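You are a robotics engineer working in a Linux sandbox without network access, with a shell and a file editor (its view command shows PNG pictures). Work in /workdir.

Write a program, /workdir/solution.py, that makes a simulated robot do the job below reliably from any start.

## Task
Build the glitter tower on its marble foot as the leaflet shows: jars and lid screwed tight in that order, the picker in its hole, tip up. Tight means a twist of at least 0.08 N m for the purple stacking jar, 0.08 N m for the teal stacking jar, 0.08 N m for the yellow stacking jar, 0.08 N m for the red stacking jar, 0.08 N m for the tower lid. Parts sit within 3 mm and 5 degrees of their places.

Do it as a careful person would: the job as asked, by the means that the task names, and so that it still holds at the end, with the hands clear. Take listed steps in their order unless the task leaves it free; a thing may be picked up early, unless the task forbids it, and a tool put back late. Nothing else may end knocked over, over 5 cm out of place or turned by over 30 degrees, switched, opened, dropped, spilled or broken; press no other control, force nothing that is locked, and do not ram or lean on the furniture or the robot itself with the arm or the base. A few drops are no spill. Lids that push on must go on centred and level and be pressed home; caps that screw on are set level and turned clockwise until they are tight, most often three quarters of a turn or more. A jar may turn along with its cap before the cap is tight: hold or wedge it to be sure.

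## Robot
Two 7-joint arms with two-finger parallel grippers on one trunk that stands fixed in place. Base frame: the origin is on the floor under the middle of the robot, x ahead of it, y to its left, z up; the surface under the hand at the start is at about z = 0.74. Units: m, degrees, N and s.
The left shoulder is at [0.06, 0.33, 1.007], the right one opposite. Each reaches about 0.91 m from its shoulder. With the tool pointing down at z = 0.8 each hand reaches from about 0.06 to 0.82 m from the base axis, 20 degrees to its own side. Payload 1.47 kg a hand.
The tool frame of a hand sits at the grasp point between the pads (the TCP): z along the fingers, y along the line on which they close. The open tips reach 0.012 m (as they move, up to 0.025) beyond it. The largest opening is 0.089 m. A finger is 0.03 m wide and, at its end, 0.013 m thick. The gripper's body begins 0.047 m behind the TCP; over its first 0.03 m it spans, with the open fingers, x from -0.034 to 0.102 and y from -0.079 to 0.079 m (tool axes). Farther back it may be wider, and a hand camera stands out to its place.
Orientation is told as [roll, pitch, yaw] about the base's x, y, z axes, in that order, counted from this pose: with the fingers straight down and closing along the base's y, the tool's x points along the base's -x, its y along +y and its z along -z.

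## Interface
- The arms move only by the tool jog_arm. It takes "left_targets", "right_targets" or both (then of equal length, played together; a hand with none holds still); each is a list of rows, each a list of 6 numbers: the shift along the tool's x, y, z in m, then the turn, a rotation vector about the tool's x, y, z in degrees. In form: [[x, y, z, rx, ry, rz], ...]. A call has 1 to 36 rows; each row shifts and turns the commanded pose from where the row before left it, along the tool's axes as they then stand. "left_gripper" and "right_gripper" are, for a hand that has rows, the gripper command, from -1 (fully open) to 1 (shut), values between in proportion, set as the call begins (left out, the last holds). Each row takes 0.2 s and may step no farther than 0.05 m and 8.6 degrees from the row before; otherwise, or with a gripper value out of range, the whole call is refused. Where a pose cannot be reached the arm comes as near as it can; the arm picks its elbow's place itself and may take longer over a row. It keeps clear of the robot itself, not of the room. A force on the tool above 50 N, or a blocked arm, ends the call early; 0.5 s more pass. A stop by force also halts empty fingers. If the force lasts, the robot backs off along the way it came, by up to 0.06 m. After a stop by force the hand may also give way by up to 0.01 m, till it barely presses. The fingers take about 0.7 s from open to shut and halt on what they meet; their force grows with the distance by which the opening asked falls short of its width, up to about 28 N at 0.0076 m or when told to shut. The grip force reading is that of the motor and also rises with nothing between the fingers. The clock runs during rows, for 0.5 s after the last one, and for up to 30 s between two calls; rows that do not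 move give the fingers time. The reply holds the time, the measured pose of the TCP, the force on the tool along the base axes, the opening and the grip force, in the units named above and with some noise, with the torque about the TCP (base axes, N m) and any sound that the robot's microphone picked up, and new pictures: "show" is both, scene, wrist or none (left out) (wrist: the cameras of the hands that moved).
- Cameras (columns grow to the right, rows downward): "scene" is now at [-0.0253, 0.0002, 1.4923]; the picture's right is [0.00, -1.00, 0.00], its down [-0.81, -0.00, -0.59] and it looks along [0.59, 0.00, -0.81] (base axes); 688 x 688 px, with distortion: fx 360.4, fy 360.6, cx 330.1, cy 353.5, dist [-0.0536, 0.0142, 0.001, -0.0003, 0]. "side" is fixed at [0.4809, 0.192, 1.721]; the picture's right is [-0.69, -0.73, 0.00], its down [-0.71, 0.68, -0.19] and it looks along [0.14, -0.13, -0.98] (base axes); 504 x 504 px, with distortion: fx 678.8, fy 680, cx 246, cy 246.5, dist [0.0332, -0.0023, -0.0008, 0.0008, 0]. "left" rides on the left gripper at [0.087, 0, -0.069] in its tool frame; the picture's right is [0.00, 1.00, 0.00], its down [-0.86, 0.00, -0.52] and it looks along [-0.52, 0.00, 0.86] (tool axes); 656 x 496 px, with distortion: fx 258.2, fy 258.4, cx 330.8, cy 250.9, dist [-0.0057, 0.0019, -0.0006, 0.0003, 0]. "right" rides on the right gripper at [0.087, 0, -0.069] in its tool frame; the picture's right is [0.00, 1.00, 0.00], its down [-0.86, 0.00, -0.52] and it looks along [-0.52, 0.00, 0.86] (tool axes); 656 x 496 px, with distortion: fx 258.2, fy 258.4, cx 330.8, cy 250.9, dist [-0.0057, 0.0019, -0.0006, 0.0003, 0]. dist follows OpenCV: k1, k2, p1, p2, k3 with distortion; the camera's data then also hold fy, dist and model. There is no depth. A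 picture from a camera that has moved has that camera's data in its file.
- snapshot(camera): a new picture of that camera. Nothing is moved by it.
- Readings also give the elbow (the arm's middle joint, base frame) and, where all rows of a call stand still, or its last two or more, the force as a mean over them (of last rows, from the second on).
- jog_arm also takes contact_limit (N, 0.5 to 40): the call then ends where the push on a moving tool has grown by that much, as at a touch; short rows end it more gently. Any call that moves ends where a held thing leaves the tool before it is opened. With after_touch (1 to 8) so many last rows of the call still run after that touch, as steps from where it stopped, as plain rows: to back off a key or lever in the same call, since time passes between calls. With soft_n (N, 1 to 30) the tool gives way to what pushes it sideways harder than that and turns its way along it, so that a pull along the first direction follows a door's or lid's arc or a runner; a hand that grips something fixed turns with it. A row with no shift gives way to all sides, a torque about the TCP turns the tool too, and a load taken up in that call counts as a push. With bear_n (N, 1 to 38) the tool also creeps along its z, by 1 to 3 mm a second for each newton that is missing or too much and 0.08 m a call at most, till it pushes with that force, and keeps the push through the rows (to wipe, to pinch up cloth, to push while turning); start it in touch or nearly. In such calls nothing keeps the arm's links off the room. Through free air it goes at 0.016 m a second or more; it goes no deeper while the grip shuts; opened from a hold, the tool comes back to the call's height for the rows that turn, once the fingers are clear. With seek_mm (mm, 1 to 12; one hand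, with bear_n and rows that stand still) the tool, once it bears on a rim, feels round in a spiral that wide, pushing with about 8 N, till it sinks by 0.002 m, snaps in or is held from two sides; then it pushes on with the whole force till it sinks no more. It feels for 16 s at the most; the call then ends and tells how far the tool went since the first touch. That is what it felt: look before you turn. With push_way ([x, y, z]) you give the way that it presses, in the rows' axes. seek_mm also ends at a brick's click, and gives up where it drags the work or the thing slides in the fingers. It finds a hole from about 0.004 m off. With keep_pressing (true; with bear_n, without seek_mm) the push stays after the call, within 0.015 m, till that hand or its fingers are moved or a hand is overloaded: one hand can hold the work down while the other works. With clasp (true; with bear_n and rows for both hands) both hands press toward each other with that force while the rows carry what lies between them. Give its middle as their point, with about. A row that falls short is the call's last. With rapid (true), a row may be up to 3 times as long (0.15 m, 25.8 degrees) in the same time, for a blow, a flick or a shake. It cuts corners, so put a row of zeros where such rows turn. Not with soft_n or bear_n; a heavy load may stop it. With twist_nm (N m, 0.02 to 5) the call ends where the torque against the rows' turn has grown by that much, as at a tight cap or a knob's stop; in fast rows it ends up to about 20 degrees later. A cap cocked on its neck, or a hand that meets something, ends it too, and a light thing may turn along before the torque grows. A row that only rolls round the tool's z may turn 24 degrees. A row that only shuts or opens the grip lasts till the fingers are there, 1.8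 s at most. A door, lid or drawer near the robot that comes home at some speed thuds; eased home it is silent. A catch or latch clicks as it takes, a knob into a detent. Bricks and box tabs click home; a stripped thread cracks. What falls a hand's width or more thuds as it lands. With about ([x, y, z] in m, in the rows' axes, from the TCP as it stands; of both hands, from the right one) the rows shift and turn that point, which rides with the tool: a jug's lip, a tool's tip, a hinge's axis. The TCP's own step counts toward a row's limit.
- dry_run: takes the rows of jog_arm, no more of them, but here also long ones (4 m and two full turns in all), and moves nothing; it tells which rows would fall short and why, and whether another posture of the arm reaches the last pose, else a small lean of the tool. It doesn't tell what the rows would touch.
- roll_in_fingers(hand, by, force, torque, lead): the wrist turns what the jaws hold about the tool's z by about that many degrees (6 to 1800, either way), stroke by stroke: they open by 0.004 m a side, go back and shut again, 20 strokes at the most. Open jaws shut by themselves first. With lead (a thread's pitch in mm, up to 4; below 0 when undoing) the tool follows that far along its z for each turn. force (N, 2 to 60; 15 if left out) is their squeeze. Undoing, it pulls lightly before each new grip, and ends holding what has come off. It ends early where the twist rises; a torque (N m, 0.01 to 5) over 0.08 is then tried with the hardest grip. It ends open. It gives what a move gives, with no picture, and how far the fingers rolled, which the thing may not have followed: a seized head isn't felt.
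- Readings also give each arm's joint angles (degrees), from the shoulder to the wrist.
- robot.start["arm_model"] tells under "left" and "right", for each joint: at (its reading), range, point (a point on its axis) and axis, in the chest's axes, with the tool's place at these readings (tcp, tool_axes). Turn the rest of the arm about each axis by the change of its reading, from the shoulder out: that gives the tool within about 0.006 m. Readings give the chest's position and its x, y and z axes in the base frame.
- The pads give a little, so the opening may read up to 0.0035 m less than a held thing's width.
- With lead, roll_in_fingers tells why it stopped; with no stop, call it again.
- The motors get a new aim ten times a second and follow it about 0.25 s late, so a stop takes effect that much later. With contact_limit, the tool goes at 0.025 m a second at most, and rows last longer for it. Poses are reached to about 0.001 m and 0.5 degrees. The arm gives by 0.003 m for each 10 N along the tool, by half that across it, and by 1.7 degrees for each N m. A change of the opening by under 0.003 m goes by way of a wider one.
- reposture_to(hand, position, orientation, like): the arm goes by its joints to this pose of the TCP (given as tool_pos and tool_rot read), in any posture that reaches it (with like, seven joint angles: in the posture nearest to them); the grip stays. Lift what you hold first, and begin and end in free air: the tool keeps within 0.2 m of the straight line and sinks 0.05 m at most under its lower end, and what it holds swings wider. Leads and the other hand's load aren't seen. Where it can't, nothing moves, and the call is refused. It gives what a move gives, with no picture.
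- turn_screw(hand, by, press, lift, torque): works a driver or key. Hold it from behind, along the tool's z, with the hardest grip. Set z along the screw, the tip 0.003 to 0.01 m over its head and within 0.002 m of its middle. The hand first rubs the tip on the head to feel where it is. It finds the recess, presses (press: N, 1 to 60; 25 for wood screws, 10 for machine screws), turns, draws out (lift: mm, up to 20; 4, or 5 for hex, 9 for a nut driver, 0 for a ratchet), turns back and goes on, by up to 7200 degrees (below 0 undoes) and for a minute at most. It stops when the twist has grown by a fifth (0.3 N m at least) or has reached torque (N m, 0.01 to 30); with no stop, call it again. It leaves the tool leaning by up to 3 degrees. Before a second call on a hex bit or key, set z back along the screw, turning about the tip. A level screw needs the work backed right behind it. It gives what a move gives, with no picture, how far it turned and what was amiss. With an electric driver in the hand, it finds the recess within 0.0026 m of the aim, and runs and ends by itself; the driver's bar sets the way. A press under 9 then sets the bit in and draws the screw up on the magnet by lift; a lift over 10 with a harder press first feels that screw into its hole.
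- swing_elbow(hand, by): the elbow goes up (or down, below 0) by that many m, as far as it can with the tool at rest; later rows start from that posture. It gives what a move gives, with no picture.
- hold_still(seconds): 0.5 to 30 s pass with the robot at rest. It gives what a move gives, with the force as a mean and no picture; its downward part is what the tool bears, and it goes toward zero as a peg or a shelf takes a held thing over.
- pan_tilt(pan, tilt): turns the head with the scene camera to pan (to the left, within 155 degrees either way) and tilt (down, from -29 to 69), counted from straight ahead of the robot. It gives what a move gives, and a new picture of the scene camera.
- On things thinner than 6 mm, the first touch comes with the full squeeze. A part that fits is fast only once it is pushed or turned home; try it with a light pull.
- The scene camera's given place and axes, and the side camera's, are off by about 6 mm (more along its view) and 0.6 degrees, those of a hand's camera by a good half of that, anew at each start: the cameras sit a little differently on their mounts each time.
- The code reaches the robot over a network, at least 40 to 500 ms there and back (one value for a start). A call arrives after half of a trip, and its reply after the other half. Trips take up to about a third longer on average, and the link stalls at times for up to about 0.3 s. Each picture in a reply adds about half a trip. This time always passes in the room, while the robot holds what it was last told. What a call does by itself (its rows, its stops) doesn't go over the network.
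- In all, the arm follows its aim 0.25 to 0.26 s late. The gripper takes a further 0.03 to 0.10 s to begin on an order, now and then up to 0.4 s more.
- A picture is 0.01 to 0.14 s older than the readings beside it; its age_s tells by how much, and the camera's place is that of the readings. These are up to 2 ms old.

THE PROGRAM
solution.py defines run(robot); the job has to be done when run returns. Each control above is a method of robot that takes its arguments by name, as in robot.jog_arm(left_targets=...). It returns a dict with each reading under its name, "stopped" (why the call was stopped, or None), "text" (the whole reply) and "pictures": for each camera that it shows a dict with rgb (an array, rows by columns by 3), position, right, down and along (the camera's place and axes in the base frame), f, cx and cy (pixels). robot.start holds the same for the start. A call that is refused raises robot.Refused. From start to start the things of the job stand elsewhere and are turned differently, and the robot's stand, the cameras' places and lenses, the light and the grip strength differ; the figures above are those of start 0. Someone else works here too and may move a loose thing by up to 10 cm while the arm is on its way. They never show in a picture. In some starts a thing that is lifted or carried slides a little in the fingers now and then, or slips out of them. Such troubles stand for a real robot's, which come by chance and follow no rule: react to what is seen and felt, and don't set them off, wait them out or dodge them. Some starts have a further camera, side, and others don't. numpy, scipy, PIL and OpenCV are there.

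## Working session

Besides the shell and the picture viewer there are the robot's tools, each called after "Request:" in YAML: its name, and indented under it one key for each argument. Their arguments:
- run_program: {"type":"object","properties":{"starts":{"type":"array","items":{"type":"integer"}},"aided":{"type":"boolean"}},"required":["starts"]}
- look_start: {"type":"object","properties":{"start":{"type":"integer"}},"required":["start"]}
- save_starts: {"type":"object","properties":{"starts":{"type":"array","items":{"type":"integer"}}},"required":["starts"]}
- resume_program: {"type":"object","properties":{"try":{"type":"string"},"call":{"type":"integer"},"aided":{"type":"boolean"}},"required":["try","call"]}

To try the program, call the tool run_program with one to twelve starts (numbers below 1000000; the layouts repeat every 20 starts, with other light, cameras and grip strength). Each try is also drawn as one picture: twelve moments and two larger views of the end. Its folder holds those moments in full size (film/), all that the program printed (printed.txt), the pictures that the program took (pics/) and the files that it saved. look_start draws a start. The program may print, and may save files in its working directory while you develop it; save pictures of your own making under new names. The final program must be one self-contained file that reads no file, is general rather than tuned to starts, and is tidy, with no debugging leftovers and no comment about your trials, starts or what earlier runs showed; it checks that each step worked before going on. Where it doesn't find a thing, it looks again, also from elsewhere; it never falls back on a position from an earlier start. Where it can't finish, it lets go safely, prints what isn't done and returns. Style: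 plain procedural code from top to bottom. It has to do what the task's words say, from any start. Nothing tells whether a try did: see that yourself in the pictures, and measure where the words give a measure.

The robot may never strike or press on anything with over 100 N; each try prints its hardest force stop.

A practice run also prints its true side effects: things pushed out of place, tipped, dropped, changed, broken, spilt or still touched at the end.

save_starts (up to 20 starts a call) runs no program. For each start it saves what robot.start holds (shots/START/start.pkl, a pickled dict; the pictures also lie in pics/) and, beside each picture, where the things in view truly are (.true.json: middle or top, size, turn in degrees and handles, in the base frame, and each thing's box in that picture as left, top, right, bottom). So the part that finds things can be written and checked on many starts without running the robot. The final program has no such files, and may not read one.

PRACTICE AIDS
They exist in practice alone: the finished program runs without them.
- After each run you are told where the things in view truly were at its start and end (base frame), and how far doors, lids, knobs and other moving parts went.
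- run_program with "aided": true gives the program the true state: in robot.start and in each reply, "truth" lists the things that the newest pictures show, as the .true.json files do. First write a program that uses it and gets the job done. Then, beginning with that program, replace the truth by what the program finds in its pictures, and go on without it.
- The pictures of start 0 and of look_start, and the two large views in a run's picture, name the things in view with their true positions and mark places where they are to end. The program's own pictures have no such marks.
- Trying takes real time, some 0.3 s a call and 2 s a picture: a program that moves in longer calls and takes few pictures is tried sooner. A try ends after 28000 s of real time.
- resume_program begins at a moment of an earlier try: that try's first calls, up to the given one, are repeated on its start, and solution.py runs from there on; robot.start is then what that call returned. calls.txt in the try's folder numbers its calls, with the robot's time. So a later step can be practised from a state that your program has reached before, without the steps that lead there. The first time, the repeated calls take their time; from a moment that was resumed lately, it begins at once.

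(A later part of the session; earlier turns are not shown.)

```bash
cd /workdir; ls; ls dev; wc -l dev/main.py; sed -n 1,420p dev/main.py
```

```text
__pycache__
dev
pics
runs
shots
solution.py
start0
v
build.sh
col.py
collect.py
data.py
debug.py
geo.py
kin.py
lay.py
lib0.py
main.py
main_v1.py
main_v2.py
mont.py
resume.sh
runs.py
slide.py
t1.py
t10.py
t11.py
t12.py
t13.py
t14.py
t15.py
t16.py
t17.py
t18.py
t2.py
t3.py
t4.py
t5.py
t6.py
t7.py
t8.py
t9.py
touch.py
tr.sh
vis.py
x1.py
1189 dev/main.py
"""Build the glitter tower: black jar into the foot's socket, four jars and the lid screwed on, picker tip up in its hole.

Poses are [x, y, z, roll, pitch, yaw] in the base frame (m, degrees). A part's place is [x, y, angle in radians].
"""
from itertools import combinations, product

import cv2
import numpy as np
from scipy.optimize import least_squares
from scipy.spatial.transform import Rotation

# ---------------------------------------------------------------- the things of the job
TABLE = 0.74
AREA = (0.2, 1.1, -0.5, 0.6)
SEARCH_SPOTS = [(0.55, 0.08), (0.68, 0.28), (0.5, -0.12), (0.68, 0.05), (0.45, 0.3)]
STACK = ["black", "purple", "teal", "yellow", "red", "lid"]
RADIUS, GLITTER_RADIUS, JAR_HEIGHT, LID_HEIGHT, NECK = 0.020, 0.014, 0.032, 0.014, 0.0058
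FOOT_HALF, FOOT_TOP, SOCKET_FLOOR = np.array([0.06, 0.04]), TABLE + 0.022, TABLE + 0.013
SOCKET_X, HOLE_X, HOLE_RADIUS = -0.020, 0.042, 0.005
SHAFT, PICKER_RADIUS, REST_HEIGHT = 0.088, 0.0045, 0.014
THREAD_TURN, THREAD_DEPTH = 530, 0.0046
TIGHT = 0.11  # N m, with a margin over the 0.08 that is asked
# rings of the surface: radius, height above the middle, normal (outward, upward), width, 1 where it has the part's colour
JAR_RINGS = np.array([[5, -12, 0, -1, 10, 0], [13, -13, 0, -1, 6, 0], [18, -16, 0, -1, 4, 0], [20, -14, 1, 0, 4, 0], [20, -10, 1, 0, 4, 0],
                      [20, -5.5, 1, 0, 5, 1], [20, 0, 1, 0, 5.5, 1], [20, 5, 1, 0, 5, 1], [20, 9, 1, 0, 2.5, 0], [17, 13, 1, 0, 6, 0],
                      [15.5, 16, 0, 1, 3, 0], [10.5, 15, 0, 1, 7, 1], [4, 15, 0, 1, 7, 1]])
LID_RINGS = np.array([[6, -7, 0, -1, 12, 1], [16, -7, 0, -1, 8, 1], [20, -5, 1, 0, 4.5, 1], [20, 0, 1, 0, 5, 1], [20, 5, 1, 0, 4.5, 1],
                      [16, 7, 0, 1, 8, 1], [6, 7, 0, 1, 12, 1]])
# hue and its tolerance (degrees), least and greatest saturation
HUES = {"purple": (58, 24, 0.35, 9), "teal": (182, 24, 0.3, 9), "yellow": (-81, 14, 0.5, 9),
        "red": (3, 14, 0.6, 9), "lid": (19, 20, 0.2, 0.7), "picker": (-54, 16, 0.55, 9)}

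# ---------------------------------------------------------------- the robot
SHOULDER = {"left": np.array([0.06, 0.33, 1.007]), "right": np.array([0.06, -0.33, 1.007])}
SIDE = {"left": 1, "right": -1}
FULL_OPENING, JAR_OPENING, PICKER_OPENING = 0.089, 0.058, 0.03
PITCH_RANGE = (-30, 60)  # beyond it the hand's camera or the wrist would touch the table
PARK = {"left": [0.25, 0.45, 1.08, 0, 0, 200], "right": [0.22, -0.45, 1.08, 0, 0, -200]}
STILL = [[0.0] * 6]
PROBES = np.array([[0, 0], [1, 0], [-1, 0], [0, 1], [0, -1], [2, 0], [-2, 0]])

robot = None
state = {}       # the newest readings
parts = {}       # name -> place, of the foot and of all that still lies loose
built = []       # what stands on the foot, from the bottom up
aims = {}        # hand -> its commanded pose, and how unsure that is
mounts = {}      # camera -> correction of its given place and axes
table_rgb = {}   # camera -> the table's colour as that camera shows it
maps = {}        # "table": where bare table has been seen; "room": distance to anything unknown


class Stuck(Exception):
    """A step failed in every way that was tried."""


# ---------------------------------------------------------------- small geometry
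def unit(angle):
    return np.stack([np.cos(angle), np.sin(angle)], -1)


def lift(xy, z):
    xy = np.asarray(xy, float)
    return np.concatenate([xy, np.broadcast_to(z, xy.shape[:-1])[..., None]], -1)


def wrap(degrees):
    return (degrees + 180) % 360 - 180


def ramp(value, zero, one):
    return np.clip((value - zero) / (one - zero), 0, 1)


def gap(a, b):
    return float(np.hypot(a[0] - b[0], a[1] - b[1]))


def grid(area, step):
    return np.stack(np.meshgrid(np.arange(area[0], area[1], step), np.arange(area[2], area[3], step), indexing="ij"), -1)


def turned(points, angle):
    return points @ np.array([[np.cos(angle), np.sin(angle)], [-np.sin(angle), np.cos(angle)]])


def box_distance(points, half):
    beyond = np.abs(points) - half
    return np.linalg.norm(np.maximum(beyond, 0), axis=-1) + np.minimum(beyond.max(-1), 0)


def on_foot(x):
    return parts["foot"][:2] + x * unit(parts["foot"][2])


def seat(level):
    return SOCKET_FLOOR + level * (JAR_HEIGHT - NECK)


def height(name):
    return LID_HEIGHT if name == "lid" else JAR_HEIGHT


def half_height(name, axis):
    """How far a jar or the lid reaches below its middle when its axis points this way."""
    return height(name) / 2 * np.abs(axis[..., 2]) + RADIUS * np.linalg.norm(axis[..., :2], axis=-1)


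def face_radius(name):
    return RADIUS - 0.001 if name == "lid" else GLITTER_RADIUS


def tower_top(count):
    return seat(count - 1) + height(STACK[count - 1]) if count else FOOT_TOP


CIRCLE = unit(np.arange(48) * np.pi / 24)


# ---------------------------------------------------------------- pictures
def camera_frame(view):
    fix = mounts.get(view["camera"], np.zeros(6))
    return view["place"] + view["axes"] @ fix[:3], view["axes"] @ Rotation.from_rotvec(fix[3:]).as_matrix()


def sample(view, image, points, outside=0.0):
    """The image's values where the view shows a two-dimensional array of points."""
    place, axes = camera_frame(view)
    local = (points - place) @ axes
    depth = np.maximum(local[..., 2], 1e-3)
    x, y = local[..., 0] / depth, local[..., 1] / depth
    r2 = x * x + y * y
    k1, k2, p1, p2, k3 = view["dist"]
    gain = 1 + r2 * (k1 + r2 * (k2 + r2 * k3))
    u = view["f"] * (x * gain + 2 * p1 * x * y + p2 * (r2 + 2 * x * x)) + view["cx"] - 0.5
    v = view["fy"] * (y * gain + 2 * p2 * x * y + p1 * (r2 + 2 * y * y)) + view["cy"] - 0.5
    u, v = (np.where(r2 < 3, w, -9).astype(np.float32) for w in (u, v))
    return cv2.remap(image, u, v, cv2.INTER_LINEAR, borderValue=(outside,) * 3)


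def make_view(camera, picture):
    """A picture with its camera data and its colours, counted from the table's green so that light and cast drop out."""
    rgb = np.asarray(picture["rgb"], np.float32)
    if camera != "scene":
        rgb = rgb[:int(0.85 * len(rgb))]  # the gripper's body fills the rest
    view = {"camera": camera, "place": np.array(picture["position"], float),
            "axes": np.array([picture["right"], picture["down"], picture["along"]], float).T,
            "f": picture["f"], "fy": picture.get("fy", picture["f"]), "cx": picture["cx"], "cy": picture["cy"],
            "dist": picture.get("dist", [0] * 5)}
    smooth = cv2.GaussianBlur(rgb, (0, 0), 0.8) + 4
    if camera not in table_rgb:
        seen = sample(view, smooth, lift(grid((0.42, 0.75, -0.12, 0.25), 0.004), TABLE)).reshape(-1, 3)
        seen = seen[seen.min(1) > 30]
        tint = np.log(seen[:, [0, 2]] / seen[:, [1]])
        votes = cv2.GaussianBlur(np.histogram2d(*tint.T, 60, [[-0.6, 0.6]] * 2)[0], (0, 0), 1)
        peak = np.array(np.unravel_index(votes.argmax(), votes.shape)) * 0.02 - 0.59
        table_rgb[camera] = np.median(seen[np.linalg.norm(tint - peak, axis=1) < 0.06], axis=0)
    log = np.log(smooth / table_rgb[camera])
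    red, blue, light = log[..., 0] - log[..., 1], log[..., 2] - log[..., 1], log.mean(2)
    view["colour"] = np.dstack([red, blue, light])
    view["hue"], view["saturation"] = np.degrees(np.arctan2(blue - 0.15, red - 0.12)), np.hypot(red - 0.12, blue - 0.15)
    view["green"] = ramp(red, 0.11, 0.05) * ramp(np.hypot(red, 0.6 * blue), 0.16, 0.10) * ramp(light, -1.2, -0.9)
    view["white"] = ((rgb + 4) / table_rgb[camera] * np.float32([0.887, 1, 0.861])).min(2)
    return view


def look(camera):
    return make_view(camera, robot.snapshot(camera=camera)["pictures"][camera])


def colour_mask(view, name, shiny=False):
    """How well each pixel has a part's colour. Where it may shine, black is allowed to look grey."""
    light, saturation = view["colour"][..., 2], view["saturation"]
    if name == "black":
        return ramp(saturation, 0.35, 0.2) * np.maximum(ramp(light, -0.45, -0.75), shiny * ramp(saturation, 0.16, 0.1))
    if name == "foot":
        return ramp(light, -1.0, -0.7) * ramp(saturation, 0.25, 0.15) * (1 - view["green"])
    hue, tolerance, low, high = HUES[name]
    return (ramp(np.abs(wrap(view["hue"] - hue)), 1.2 * tolerance, 0.8 * tolerance)
            * ramp(saturation, 0.8 * low, 1.2 * low) * ramp(saturation, 1.1 * high, 0.9 * high))


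def unlike(view, points, weights):
    """How far each pixel's colour is from the colour at these points."""
    own = np.median(sample(view, view["colour"], points).reshape(-1, 3), axis=0)
    return np.tanh(np.linalg.norm((view["colour"] - own) * np.float32(weights), axis=2))


def fit_outline(view, field, points, normals, top, bottom, place, window):
    """Shift, turn and grow an upright prism's outline onto the edges where the field rises outward.

    Gives the place, the growth and the share of the outline that lies on an edge.
    """
    place, growth = np.array(place, float), 0.0
    eye = camera_frame(view)[0]
    pixel = np.linalg.norm(eye - lift(place[:2], top)) / view["f"]
    for span in np.maximum([window, window / 2, 0, 0], 2.5 * pixel):
        arm, out = turned(points, place[2]), turned(normals, place[2])
        at = place[:2] + arm + growth * out
        z = np.where(((eye[:2] - at) * out).sum(1) > 0, bottom, top)
        steps = np.arange(-span - pixel, span + pixel, pixel / 4)
        profile = sample(view, field, lift(at[:, None] + steps[:, None] * out[:, None], z[:, None]), np.nan)
        slope = np.nan_to_num(cv2.Sobel(cv2.GaussianBlur(profile, (0, 1), 2.0), cv2.CV_32F, 1, 0, ksize=1))
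        best = slope[:, 2:-2].argmax(1) + 2
        before, peak, after = (slope[np.arange(len(at)), best + k] for k in (-1, 0, 1))
        found = steps[best] + np.clip(0.5 * (before - after) / np.minimum(before - 2 * peak + after, -1e-9), -1, 1) * pixel / 4
        sharp = (peak > max(0.3 * np.percentile(peak, 70), 0.004)) & (best > 2) & (best < len(steps) - 3)
        design = np.column_stack([out, arm[:, 0] * out[:, 1] - arm[:, 1] * out[:, 0], np.ones(len(at))])
        change = np.zeros(4)
        for scale in np.geomspace(span, 0.5 * pixel, 6):
            weight = sharp / (1 + ((found - design @ change) / scale) ** 2) ** 2
            change = np.linalg.solve(design.T @ (design * weight[:, None]) + np.diag([1e-3, 1e-3, 1e-6, 1]),
                                     design.T @ (weight * found) - [0, 0, 0, growth])
        place, growth = place + change[:3], growth + change[3]
    return place, growth, np.mean(sharp & (np.abs(found - design @ change) < max(0.7 * pixel, 0.0005)))


def fit_round(view, name, xy, base, share=0.7):
    """The place and apparent growth of an upright jar (by its glitter) or lid near xy, standing at this height, or None."""
    top = base + height(name) - 0.0005
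    radius = face_radius(name)
    face = CIRCLE * radius * np.array([0.3, 0.7])[:, None, None]
    field = unlike(view, lift(xy[:2] + face, top), (2.5, 2.5, 0)) if name == "lid" else view["white"]
    bottom = base + 0.0005 if name == "lid" else top
    place, growth, good = fit_outline(view, field, CIRCLE * radius, CIRCLE, top, bottom, [*xy[:2], 0], 0.004)
    coloured = sample(view, colour_mask(view, name, True), lift(place[:2] + face, top)).mean()
    return (place, growth) if min(good, coloured) >= share and abs(growth) < 0.0016 else None


def band_kernel(distance, inner, outer):
    kernel = ((distance >= inner) & (distance <= outer)).astype(np.float32)
    return kernel / kernel.sum()


def find_round(view, name, base=TABLE):
    cells = grid(AREA, 0.002)
    mask = sample(view, colour_mask(view, name), lift(cells, base + height(name)))
    distance = np.linalg.norm(grid((-0.026, 0.027) * 2, 0.002), axis=-1) - face_radius(name)
    score = cv2.filter2D(mask, -1, band_kernel(distance, -1, -0.002) - 0.8 * band_kernel(distance, 0.001, 0.004))
    peaks = np.argwhere((score == cv2.dilate(score, np.ones((9, 9)))) & (score > 0.4))
    for peak in sorted(map(tuple, peaks), key=lambda p: -score[p])[:5]:
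        fit = fit_round(view, name, cells[peak], base)
        # The leaflet's drawings have no table around them.
        if fit and (base > TABLE or sample(view, view["green"], lift(fit[0][:2] + CIRCLE[None] * 0.03, TABLE)).mean() > 0.45):
            return fit[0]
    return None


def fit_foot(view, place, window=0.004):
    """The foot's place near a guess, from its outline against the table, or None."""
    along = np.linspace(-0.9, 0.9, 24)[:, None]
    sides = [(FOOT_HALF * (normal + along * normal[::-1]), np.tile(normal, (len(along), 1)))
             for normal in np.array([[1., 0], [-1, 0], [0, 1], [0, -1]])]
    points, normals = (np.vstack(each) for each in zip(*sides))
    field = unlike(view, lift(place[:2] + turned(grid((0.008, 0.055, -0.034, 0.035), 0.004), place[2]), FOOT_TOP), (5, 1.5, 0))
    place, growth, good = fit_outline(view, field, points, normals, FOOT_TOP, TABLE, place, window)
    if good < 0.4 or abs(growth) > 0.003:
        return None
    # The sides that face the camera fade into their shadows; the others end sharply.
    far = ((turned(camera_frame(view)[0][:2] - place[:2], -place[2]) - points) * normals).sum(1) < -0.005
    return fit_outline(view, field, points[far], normals[far], FOOT_TOP, FOOT_TOP, place, 0.003)[0]


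def find_foot(view):
    cells = grid(AREA, 0.004)
    marble, green = (sample(view, image, lift(cells, FOOT_TOP)) for image in (colour_mask(view, "foot"), view["green"]))
    guesses = []
    for angle in np.radians(np.arange(0, 180, 9)):
        distance = box_distance(turned(grid((-0.092, 0.093) * 2, 0.004), -angle), FOOT_HALF)
        score = cv2.filter2D(marble, -1, band_kernel(distance, -0.018, -0.002)) * cv2.filter2D(green, -1, band_kernel(distance, 0.002, 0.018))
        guesses.append((score.max(), *cells[np.unravel_index(score.argmax(), score.shape)], angle))
    score, *guess = max(guesses)
    place = fit_foot(view, np.array(guess), 0.009) if score > 0.25 else None
    if place is None:
        return None
    agreement = np.cos(place[2] - parts["foot"][2]) if "foot" in parts else 0
    if abs(agreement) > 0.8:
        return place + [0, 0, np.pi * (agreement < 0)]
    # The dark hole tells the two ends apart; the socket's edge lies where it would be at the other end.
    darkness = []
    for end in (1, -1):
        rings = place[:2] + end * HOLE_X * unit(place[2]) + CIRCLE * np.array([0.002, 0.009])[:, None, None]
        hole, around = sample(view, view["colour"], lift(rings, FOOT_TOP))[..., 2]
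        darkness.append(np.percentile(around, 25) - np.median(hole))
    return place + [0, 0, np.pi * np.argmax(darkness)] if max(darkness) > 0.25 and np.ptp(darkness) > 0.2 else None


def find_hole(view):
    """The small hole, which lies at a known distance from the tower's axis, or None."""
    axis, light = on_foot(SOCKET_X), np.ascontiguousarray(view["colour"][..., 2])
    guesses = axis + (HOLE_X - SOCKET_X) * unit(parts["foot"][2] + np.radians(np.arange(-60, 61, 1.5)))
    inside, around = (sample(view, light, lift(guesses[:, None] + radius * CIRCLE, FOOT_TOP)) for radius in (0.002, 0.009))
    darkness = np.percentile(around, 25, axis=1) - inside.mean(1)
    place, growth, good = fit_outline(view, np.exp(light), HOLE_RADIUS * CIRCLE, CIRCLE, FOOT_TOP, FOOT_TOP, [*guesses[darkness.argmax()], 0], 0.003)
    fits = darkness.max() > 0.3 and good > 0.6 and abs(growth) < 0.0015 and abs(gap(place, axis) - (HOLE_X - SOCKET_X)) < 0.003
    return place[:2] if fits else None


def picker_at(view, z):
    """A picker that lies level at this height: its butt's place, the direction to its tip and its shaft's length; or None."""
    cells = grid(AREA, 0.001)
    _, labels, stats, _ = cv2.connectedComponentsWithStats((sample(view, colour_mask(view, "picker"), lift(cells, z)) > 0.5).astype(np.uint8))
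    for label in np.flatnonzero((stats[:, cv2.CC_STAT_AREA] > 340) & (stats[:, cv2.CC_STAT_AREA] < 1350)):
        points = cells[labels == label]
        middle = points.mean(0)
        _, spread, (along, across) = np.linalg.svd(points - middle, full_matrices=False)
        reach = (points - middle) @ along
        length = np.ptp(reach) + 0.001
        if not (0.075 < length < 0.1 and spread[0] > 6 * spread[1]):
            continue
        middle = middle + along * (reach.max() + reach.min()) / 2
        ends = middle + np.outer([1, -1], length / 2 + np.linspace(0.005, 0.016, 8))[..., None] * along
        beyond = sample(view, view["green"], lift(ends, z), np.nan).mean(1)
        beside = sample(view, view["green"], lift(middle + CIRCLE[None] * 0.05, z)).mean()
        if abs(beyond[0] - beyond[1]) > 0.35 and beside > 0.5:
            along = along * np.sign(beyond[1] - beyond[0])
            return np.array([*(middle - along * SHAFT / 2), np.arctan2(along[1], along[0]), z]), length
    return None


def find_picker(view):
    """The picker's place with its height, on its rest or on the table, whichever gives the shaft its true length; or None."""
    fits = [fit for fit in (picker_at(view, TABLE + PICKER_RADIUS + rest) for rest in (REST_HEIGHT, 0)) if fit]
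    return min(fits, key=lambda fit: abs(fit[1] - SHAFT))[0] if fits else None


def find(view, name):
    """A part's place in a view, or None. A sighting far from where the part is known to be doesn't count."""
    if name in STACK:
        unmoved = fit_round(view, name, parts[name], TABLE) if name in parts else None
        place = unmoved[0] if unmoved else find_round(view, name)
    else:
        place = find_foot(view) if name == "foot" else find_picker(view)
    return None if place is None or name in parts and gap(place, parts[name]) > 0.14 else place


def fit_fallen(views, name, xy):
    """How well the views show a jar or the lid lying in any way near xy; its middle; and the direction to its top."""
    radius, above, outward, upward, width, coloured = np.repeat(LID_RINGS if name == "lid" else JAR_RINGS, 16, axis=0).T
    area, around = radius * width * np.pi / 8 / (2e6 * RADIUS * height(name)), np.tile(CIRCLE[::3], (len(radius) // 16, 1))
    fields = []
    for view in views:
        own = colour_mask(view, name) * (1 - view["green"])
        fields.append(np.dstack([2 * own - 1, 0.5 - np.maximum(own, view["green"])]).astype(np.float32))
    random, middles, axes = np.random.default_rng(0), lift([xy], TABLE + RADIUS), np.zeros((1, 3))
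    for spread in np.geomspace(1, 0.03, 10):
        parents = random.integers(len(middles), size=900)
        middles, axes = middles[parents] + random.normal(0, 0.012 * spread, (900, 3)), axes[parents] + random.normal(0, 0.8 * spread, (900, 3))
        axes /= np.linalg.norm(axes, axis=1, keepdims=True)
        middles[:, 2] = np.maximum(middles[:, 2], TABLE - 0.002 + half_height(name, axes))
        side = np.cross(axes, random.normal(size=3))
        side /= np.linalg.norm(side, axis=1, keepdims=True)
        radial = around @ np.stack([side, np.cross(axes, side)], 1)
        points = middles[:, None] + 0.001 * (radius[:, None] * radial + above[:, None] * axes[:, None])
        normals = outward[:, None] * radial + upward[:, None] * axes[:, None]
        scores = []
        for view, field in zip(views, fields):
            rays = camera_frame(view)[0] - middles
            facing = np.maximum(np.einsum("nkj,nj->nk", normals, rays / np.linalg.norm(rays, axis=1, keepdims=True)), 0)
            seen = sample(view, field, points)
            scores.append((facing * np.where(coloured, seen[..., 0], seen[..., 1])) @ area)
        score = np.maximum(scores, 0).mean(0)  # a view in which it is hidden says nothing
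        best = np.argsort(-score)[:40]
        middles, axes = middles[best], axes[best]
    return score[best[0]], middles[0], axes[0]


def find_fallen(views, name):
    """The middle of a jar or the lid that lies in any way on the table or the foot, and the direction to its top; or None."""
    seen = sum(sample(view, colour_mask(view, name) * (1 - view["green"]), lift(MAP, TABLE + RADIUS)) for view in views)
    seen = cv2.GaussianBlur(seen, (0, 0), 2) * (maps["room"] > 0)
    peaks = np.argwhere((seen == cv2.dilate(seen, np.ones((9, 9)))) & (seen > 0.3))
    fits = [fit_fallen(views, name, MAP[peak]) for peak in sorted(map(tuple, peaks), key=lambda peak: -seen[peak])[:4]]
    score, middle, axis = max(fits, key=lambda fit: fit[0], default=(0, None, None))
    return (middle, axis) if score > 0.25 else None


def calibrate(views):
    """Correct each camera's mount so that all its sightings of the jars agree with those of the others."""
    cameras = sorted({view["camera"] for view in views})
    marks, newest, sightings = [], {}, []
    for view in views:
        eye, axes = camera_frame(view)
        for name in STACK[:-1]:
            place = find_round(view, name)
            if place is None:
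                continue
            if name not in newest or gap(place, marks[newest[name]]) > 0.04:
                newest[name] = len(marks)
                marks.append(place[:2])
            ray = (lift(place[:2], TABLE + JAR_HEIGHT - 0.0005) - eye) @ axes
            sightings.append((cameras.index(view["camera"]), newest[name], view["place"], view["axes"], ray[:2] / ray[2]))
    if len(sightings) < 8:
        raise Stuck("too few jars were seen to check the cameras")
    camera, mark, places, axes, rays = (np.array(column) for column in zip(*sightings))

    def misses(x):
        fixes, points = x[:6 * len(cameras)].reshape(-1, 6), x[6 * len(cameras):].reshape(-1, 2)
        local = np.einsum("ni,nij->nj", lift(points[mark], TABLE + JAR_HEIGHT - 0.0005) - places, axes) - fixes[camera, :3]
        local = Rotation.from_rotvec(fixes[camera, 3:]).apply(local, inverse=True)
        return np.r_[((local[:, :2] / local[:, 2:] - rays) / 0.0007).ravel(), (fixes / np.repeat([0.006, 0.012], 3)).ravel()]

    solution = least_squares(misses, np.r_[np.zeros(6 * len(cameras)), np.ravel(marks)], loss="soft_l1", x_scale=0.001).x
    mounts.update(zip(cameras, solution[:6 * len(cameras)].reshape(-1, 6)))


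# ---------------------------------------------------------------- free room
MAP_STEP = 0.005
MAP = grid(AREA, MAP_STEP)


def part_distance(name, place, xy):
    """Distance on the table's plane from points to a part (the picker with its rest)."""
    local = turned(xy - place[:2], -place[2])
    if name == "foot":
        return box_distance(local, FOOT_HALF)
    if name == "picker":
        return box_distance(local - [0.057, 0], [0.058, 0.016])
    return np.linalg.norm(local, axis=-1) - RADIUS
```

```bash
cd /workdir; sed -n 420,800p dev/main.py
```

```text
def update_maps(view):
    """Note the bare table in a view. What stands on it or behind it, and is no part of the job, is an obstacle."""
    table = maps.setdefault("table", np.zeros(MAP.shape[:2], np.uint8))
    table |= cv2.morphologyEx((sample(view, view["green"], lift(MAP, TABLE)) > 0.6).astype(np.uint8), cv2.MORPH_OPEN, np.ones((5, 5)))
    known = table.copy()
    for name, place in parts.items():
        known |= part_distance(name, place, MAP) < 0.025
    _, labels, stats, _ = cv2.connectedComponentsWithStats(known)
    outline = cv2.findNonZero((labels == 1 + stats[1:, cv2.CC_STAT_AREA].argmax()).astype(np.uint8))
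    behind_robot = np.int32([[[0, -40]], [[MAP.shape[1], -40]]])
    top, top_and_front = (cv2.fillConvexPoly(np.zeros_like(known), cv2.convexHull(points), 1)
                          for points in (outline, np.vstack([outline, behind_robot])))
    free = cv2.morphologyEx(known | (top_and_front - top), cv2.MORPH_CLOSE, np.ones((5, 5)))
    maps["room"] = MAP_STEP * (cv2.distanceTransform(free, cv2.DIST_L2, 5) - cv2.distanceTransform(1 - free, cv2.DIST_L2, 5))


def observe(view):
    """Update all loose parts that a view shows, and give their names."""
    found = {name: find(view, name) for name in ["picker"] + STACK[len(built):] + ([] if built else ["foot"])}
    found = {name: place for name, place in found.items() if place is not None}
    parts.update(found)
    update_maps(view)
    return set(found)


def gripper_points(opening):
    """Points on the fingers, their links, the body, the camera and the wrist, in the tool's frame."""
    half = opening / 2
    boxes = [(0.015, -0.015, half + 0.013, half, 0.024, 0), (0.015, -0.015, half + 0.022, half, 0, -0.02),
             (0.02, -0.02, half + 0.035, half, -0.02, -0.07), (0.036, -0.036, 0.05, 0, -0.047, -0.15),
             (0.105, 0.036, 0.03, 0, -0.047, -0.1), (0.045, -0.045, 0.045, 0, -0.15, -0.2), (0.05, -0.13, 0.06, 0, -0.2, -0.29)]
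    points = np.vstack([np.stack(np.meshgrid(*(np.linspace(a, b, 2 + int((a - b) / 0.015)) for a, b in zip(box[::2], box[1::2]))), -1).reshape(-1, 3)
                        for box in boxes])
    return np.vstack([points, points * [1, -1, 1]])


def clearance(pose, shape, ignore=None, levels=None):
    """The least distance from the gripper at a pose to the parts, a tower of so many levels and all else on the table."""
    points = pose[:3] + shape @ tool_axes(pose).T
    xy, z = points[:, :2], points[:, 2]
    cell = np.clip(np.round((xy - MAP[0, 0]) / MAP_STEP).astype(int), 0, np.array(MAP.shape[:2]) - 1)
    least = np.min(maps["room"][cell[:, 0], cell[:, 1]] + 0.4 * np.maximum(z - TABLE - 0.03, 0))  # the leaflet leans back
    solids = [(part_distance(name, place, xy), FOOT_TOP if name in ("foot", "picker") else TABLE + height(name))
              for name, place in parts.items() if name != ignore]
    if ignore != "tower":
        solids.append((np.linalg.norm(xy - on_foot(SOCKET_X), axis=1) - RADIUS, tower_top(len(built) if levels is None else levels)))
    for beside, top in solids:
        least = min(least, np.min(np.where((beside > 0) & (z > top), np.hypot(beside, z - top), np.maximum(beside, z - top))))
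    return least


# ---------------------------------------------------------------- moving
def tool_axes(pose):
    return Rotation.from_euler("xyz", pose[3:], degrees=True).as_matrix() * [-1, 1, -1]


def tool(hand):
    return np.array([*state[hand + "_tool_pos"], *state[hand + "_tool_rot"]], float)


def at_height(pose, z):
    return np.array([pose[0], pose[1], z, *pose[3:]])


def bearing(hand, xy):
    return np.degrees(np.arctan2(xy[1] - SHOULDER[hand][1], xy[0] - SHOULDER[hand][0]))


def wrist_roll(hand, pose):
    """The last joint's angle at a pose; it is zero with the hand's camera turned away from the shoulder."""
    return wrap(SIDE[hand] * (pose[5] - bearing(hand, pose)) - 175)


def stretch(hand, pose):
    """Distance from shoulder to wrist at a pose; the straight arm spans 0.649 m."""
    local = (SHOULDER[hand] - pose[:3]) @ tool_axes(pose) + [0, 0, 0.247]
    return np.hypot(np.hypot(local[0], local[1]) - 0.076, local[2])


def within_reach(hand, pose):
    pose = np.array(pose, float)
    while stretch(hand, pose) > 0.641:
        pose[:2] -= 0.002 * unit(np.radians(bearing(hand, pose)))
    return pose


def aim(hand):
    """The commanded pose. The arm comes to rest up to a millimetre from it, so it is reckoned rather than read."""
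    return aims[hand][0].copy() if hand in aims else tool(hand)


def miss(hand, goal):
    """How far the tool is from a pose, a degree counting as a millimetre."""
    error = np.array(goal, float) - tool(hand)
    return max(np.linalg.norm(error[:3]), np.linalg.norm(wrap(error[3:])) / 1000)


def jog(hand, rows, opening=None, **options):
    """Play rows, in as many calls as they need; gives why they were stopped, or None."""
    if opening is not None:
        options[hand + "_gripper"] = 1 - 2 * opening / FULL_OPENING
    for first in range(0, len(rows), 36):
        state.update(robot.jog_arm(**{hand + "_targets": rows[first:first + 36]}, **options))
        if state["stopped"]:
            break
    if "bear_n" in options:
        aims.pop(hand, None)
    return state["stopped"]


def yaw_change(hand, goal):
    """The turn to a pose's yaw, the way round that the last joint allows."""
    start = aim(hand)
    joint = state[hand + "_joint angles"][6] - SIDE[hand] * (bearing(hand, goal) - bearing(hand, start))
    return min(wrap(goal[5] - start[5]) + np.array([-360, 0, 360]), key=lambda turn: abs(joint + SIDE[hand] * turn))


def move(hand, goal, step=0.03, **options):
    """Go straight to a pose, easing in and out; gives why it was stopped, or None."""
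    start = aim(hand)
    change = np.array(goal, float) - start
    change[3:] = wrap(change[3:])
    if abs(change[5]) > 20 or gap(start, goal) > 0.05:
        change[5] = yaw_change(hand, goal)
    count = int(max(np.linalg.norm(change[:3]) / step, np.linalg.norm(change[3:]) / 5.2)) + 1
    share = np.linspace(0, 1, count + 1)
    if "contact_limit" not in options:
        share = share * share * (3 - 2 * share)
    poses = start + share[:, None] * change
    rows = [[*map(float, (b[:3] - a[:3]) @ tool_axes(a)), *map(float, Rotation.from_matrix(tool_axes(a).T @ tool_axes(b)).as_rotvec(degrees=True))]
            for a, b in zip(poses, poses[1:])]
    stopped = jog(hand, rows, **options)
    reached, doubt = poses[-1], aims.pop(hand, (None, np.ones(6)))[1]
    if stopped:
        reached = start + change * ((tool(hand) - start)[:3] @ change[:3]) / max(change[:3] @ change[:3], 1e-9)
    if miss(hand, reached) < 0.003:
        # Each reading in free air improves the reckoning; doubt counts in a reading's own variance.
        error = tool(hand) - reached
        error[3:] = wrap(error[3:])
        doubt = doubt + 0.01 + np.repeat([doubt[3] * np.sum(change[:3] ** 2) / 0.13 ** 2, 0], 3)
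        gain = doubt / (doubt + 1) * (not stopped and np.linalg.norm(state[hand + "_contact_force"]) < 2)
        aims[hand] = (reached + gain * error, doubt * (1 - gain))
    return stopped


def roll(hand, degrees):
    """Turn the tool about its own axis, clockwise as seen from behind if above zero; gives why it was stopped, or None."""
    count, (pose, doubt) = int(abs(degrees) / 20) + 1, aims.pop(hand, (tool(hand), np.ones(6)))
    if not jog(hand, [[0, 0, 0, 0, 0, float(degrees) / count]] * count):
        axes = tool_axes(pose) @ Rotation.from_euler("z", degrees, degrees=True).as_matrix()
        aims[hand] = (np.r_[pose[:3], Rotation.from_matrix(axes * [-1, 1, -1]).as_euler("xyz", degrees=True)], doubt)
    return state["stopped"]


def reposture(hand, pose, like=None):
    """Go to a pose by the joints, into the given posture or that with the elbow up."""
    like = like or [-SIDE[hand] * bearing(hand, pose), 15, 0, 110, 0, 65, wrist_roll(hand, pose)]
    aims.pop(hand, None)
    try:
        state.update(robot.reposture_to(hand=hand, position=[float(v) for v in pose[:3]],
                                        orientation=[float(v) for v in wrap(np.array(pose[3:], float))], like=[float(v) for v in like]))
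    except robot.Refused:
        move(hand, pose)


def safe_height():
    return max(0.85, tower_top(len(built)) + 0.055)


def rise(hand):
    """Go up till the hand and its load clear all the parts."""
    pose = aim(hand)
    if pose[2] < 0.81 and stretch(hand, at_height(pose, safe_height())) > 0.641 and move(hand, at_height(pose, 0.815)):
        return state["stopped"]
    return move(hand, within_reach(hand, at_height(pose, safe_height()))) if pose[2] < safe_height() - 0.005 else None


def parked(hand):
    return gap(tool(hand), PARK[hand]) < 0.02


def park(hand):
    if not parked(hand):
        rise(hand)
        if tool(hand)[2] < 1.0:
            move(hand, within_reach(hand, at_height(tool(hand), 1.0)))
        reposture(hand, np.array(PARK[hand], float))


def travel(hand, goal, opening=None):
    """Go to a pose over the top of all the parts, with the other arm out of the way; gives why it was stopped, or None."""
    park("right" if hand == "left" else "left")
    goal = within_reach(hand, goal)
    over = within_reach(hand, at_height(goal, max(goal[2], safe_height())))
    if parked(hand):
        reposture(hand, within_reach(hand, at_height(over, 1.02)))
    elif miss(hand, goal) < 0.02:
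        return move(hand, goal, opening=opening)
    if rise(hand):
        return state["stopped"]
    # The last joint turns quickly by itself, so it does most of a long turn beforehand.
    turn = yaw_change(hand, over) - (bearing(hand, over) - bearing(hand, aim(hand)))
    if abs(turn) > 45 and np.abs(aim(hand)[3:5]).max() < 2 and roll(hand, -turn) or move(hand, over, opening=opening):
        return state["stopped"]
    if miss(hand, over) > 0.008 or abs(state[hand + "_joint angles"][2]) > 70:
        reposture(hand, over)
    if miss(hand, over) > 0.008:
        return "the arm fell short"
    return move(hand, goal) if miss(hand, goal) > 0.003 else None


def grip(hand, opening):
    jog(hand, STILL * 3, opening)
    return state[hand + "_grip_width"]


def holding(hand, diameter):
    return -0.0045 < state[hand + "_grip_width"] - diameter < 0.002 and state[hand + "_gripper_force"] > 5


def loaded(hand):
    return state[hand + "_grip_width"] > 0.004 and state[hand + "_gripper_force"] > 5


def lower(hand, z, force, step=0.0012):
    """Go down slowly till the hand touches or is at this height; gives whether it touched."""
    return bool(move(hand, at_height(aim(hand), z), step, contact_limit=force))


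def release(hand, opening):
    """Take the push off the load, then open."""
    jog(hand, STILL * 4, bear_n=1)
    grip(hand, opening)


# ---------------------------------------------------------------- finding the parts
def survey():
    for hand in ("right", "left"):
        park(hand)
    views = [make_view("scene", robot.pan_tilt(pan=6, tilt=48)["pictures"]["scene"])]
    observe(views[0])
    for hand in ("right", "left"):
        jars = [parts[name] for name in STACK[:-1] if name in parts] or [np.array([0.55, 0.05])]
        spot = min(jars, key=lambda place: abs(gap(place, SHOULDER[hand]) - 0.56))
        for turn in (60, 140, 220, 300):
            travel(hand, [*spot[:2], 0.89, 0, 0, bearing(hand, spot) + SIDE[hand] * turn], FULL_OPENING)
            views.append(look(hand))
    calibrate(views)
    maps.clear()
    parts.clear()
    for name in ["foot", "picker"] + STACK:
        places = [place for place in (find(view, name) for view in views) if place is not None]
        if places:
            ends = np.array([place[:2] + 0.1 * unit(place[2]) for place in places])
            apart = np.linalg.norm(ends[:, None] - ends, axis=2)
            parts[name] = places[np.flatnonzero(apart[apart.sum(1).argmin()] < 0.12)[-1]]  # the newest that agrees with most
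    for view in views:
        update_maps(view)
    for name in ["foot", "picker"] + STACK:
        if name not in parts:
            search(name, SEARCH_SPOTS[0])


def look_around(xy):
    """Views of a place from three sides."""
    views = []
    for turn in sorted((60, 180, 300), reverse=state["left_joint angles"][6] > 0):
        travel("left", [*xy[:2], max(0.96, safe_height()), 0, 0, bearing("left", xy) + turn], FULL_OPENING)
        views.append(look("left"))
    return views


def search(name, near):
    """Look for a part near a place, then all over the table. If it has fallen over, stand it up."""
    spots = [near, *SEARCH_SPOTS]
    for _ in range(14):
        parts.pop(name, None)
        if not spots:
            break
        spot = spots.pop(0)
        views = look_around(spot)
        places = [place for place in (find(view, name) for view in views) if place is not None]
        for one, other in combinations(places, 2):
            if gap(one, other) < 0.005 and np.cos(one[2] - other[2]) > 0.9:
                parts[name] = other
                observe(views[-1])
                return
        fallen = find_fallen(views, name) if name in STACK else None
        if fallen:
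            spots.insert(0, tumble(name, *fallen) if gap(fallen[0], spot) < 0.06 else fallen[0])
        elif places and gap(places[-1], spot) > 0.06:
            spots.insert(0, places[-1])
    raise Stuck(f"the {name} part was not found standing")


# ---------------------------------------------------------------- taking and moving parts
def finger_drop(pitch):
    """How far below the TCP the lowest corner of a nearly shut finger is."""
    return 0.024 * np.cos(np.radians(pitch)) + 0.015 * np.sin(np.radians(pitch))


def best_pose(hand, xy, tips_z, pitches, opening, ignore, levels=None):
    """The hand's pose over xy, with its fingertips at tips_z, that best keeps clear and at ease; and its clearance."""
    shape, best = gripper_points(opening), (-np.inf, None, -1.0)
    for pitch, turn in product(pitches, range(-160, 161, 10)):
        pose = np.array([*xy[:2], tips_z + finger_drop(pitch), 0, pitch, bearing(hand, xy) + SIDE[hand] * (turn + 175)])
        reach = stretch(hand, at_height(pose, pose[2] + 0.045))
        if reach > 0.638 or pitch > 25 and abs(turn) > 40:
            continue
        room = clearance(pose, shape, ignore, levels)
        merit = min(room, 0.02) - 0.0002 * pitch - 0.00002 * abs(turn) - 0.0003 * max(abs(turn) - 130, 0) - 0.2 * max(reach - 0.615, 0)
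        if merit > best[0]:
            best = (merit, pose, room)
    return best[1:]


def tips_above_bottom(name):
    return {"black": FOOT_TOP - SOCKET_FLOOR + 0.002, "lid": 0.003}.get(name, 0.005)


def grasp_pose(hand, name, pitches, levels=None):
    return best_pose(hand, parts[name], TABLE + tips_above_bottom(name), pitches, JAR_OPENING, name, levels)


def take(hand, name, pose):
    """Pick a jar or the lid off the table. Gives where its bottom's middle is in the tool's frame, or None."""
    if travel(hand, at_height(pose, pose[2] + 0.045), JAR_OPENING):
        return None
    if name not in observe(look(hand)):
        search(name, pose)
        return None
    if gap(parts[name], pose) > 0.012 or clearance(np.r_[parts[name][:2], pose[2:]], gripper_points(JAR_OPENING), name) < 0.001:
        return None
    pose = np.r_[parts[name][:2], pose[2:]]
    move(hand, at_height(pose, pose[2] + 0.035))
    fit = fit_round(look(hand), name, pose, TABLE)
    if not fit or gap(fit[0], pose) > 0.002 or move(hand, np.r_[fit[0][:2], pose[2:]], 0.004, contact_limit=6):
        return None
    grip(hand, 0)
    gripped = fit_round(look(hand), name, pose, TABLE, 0.55) if holding(hand, 2 * RADIUS) else None
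    if not gripped:
        grip(hand, JAR_OPENING)
        return None
    del parts[name]
    pose = tool(hand)
    return (lift(gripped[0][:2], TABLE) - pose[:3]) @ tool_axes(pose) * [1, 0, 1]


def free_pose(hand, pitch, taker, margin):
    """The hand's pose over a bare place of the table, where the taker can get at a part straight from above."""
    bare = cv2.distanceTransform(maps["table"], cv2.DIST_L2, 5) * MAP_STEP
    for name, place in parts.items():
        bare = np.minimum(bare, part_distance(name, place, MAP))
    if built:
        bare = np.minimum(bare, np.linalg.norm(MAP - on_foot(SOCKET_X), axis=-1) - 0.065)
    reach = {side: np.linalg.norm(MAP - SHOULDER[side][:2], axis=-1) for side in SIDE}
    merit = np.minimum(bare, margin) - 0.03 * np.linalg.norm(MAP - tool(hand)[:2], axis=-1)
    merit[(reach[taker] > 0.66) | (np.minimum(reach[taker], reach[hand]) < 0.45) | (reach[hand] > 0.72)] = -1
    choices = []
    for _ in range(15):
        cell = np.unravel_index(merit.argmax(), merit.shape)
        pose, room = best_pose(hand, MAP[cell], TABLE + 0.003, [pitch], JAR_OPENING, None)
        choices.append((min(room, 0.012, bare[cell] - 0.03), pose))
        merit[np.linalg.norm(MAP - MAP[cell], axis=-1) < 0.035] = -1
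    return max(choices, key=lambda choice: choice[0])[1]


def put_down(hand, pitch, taker="left", margin=0.07):
    """Put what the hand holds, if it still does, on a free place of the table. Gives where the hand let go."""
    if loaded(hand):
        goal = free_pose(hand, pitch, taker, margin)
        if not travel(hand, at_height(goal, TABLE + 0.055)):
            lower(hand, TABLE + 0.012, 3, 0.002)
    pose = aim(hand)
    grip(hand, JAR_OPENING)
    move(hand, pose - np.r_[0.03 * tool_axes(pose)[:, 2], 0, 0, 0])
    return pose[:2] + 0.015 * tool_axes(pose)[:2, 2]


def tumble(name, middle, axis):
```

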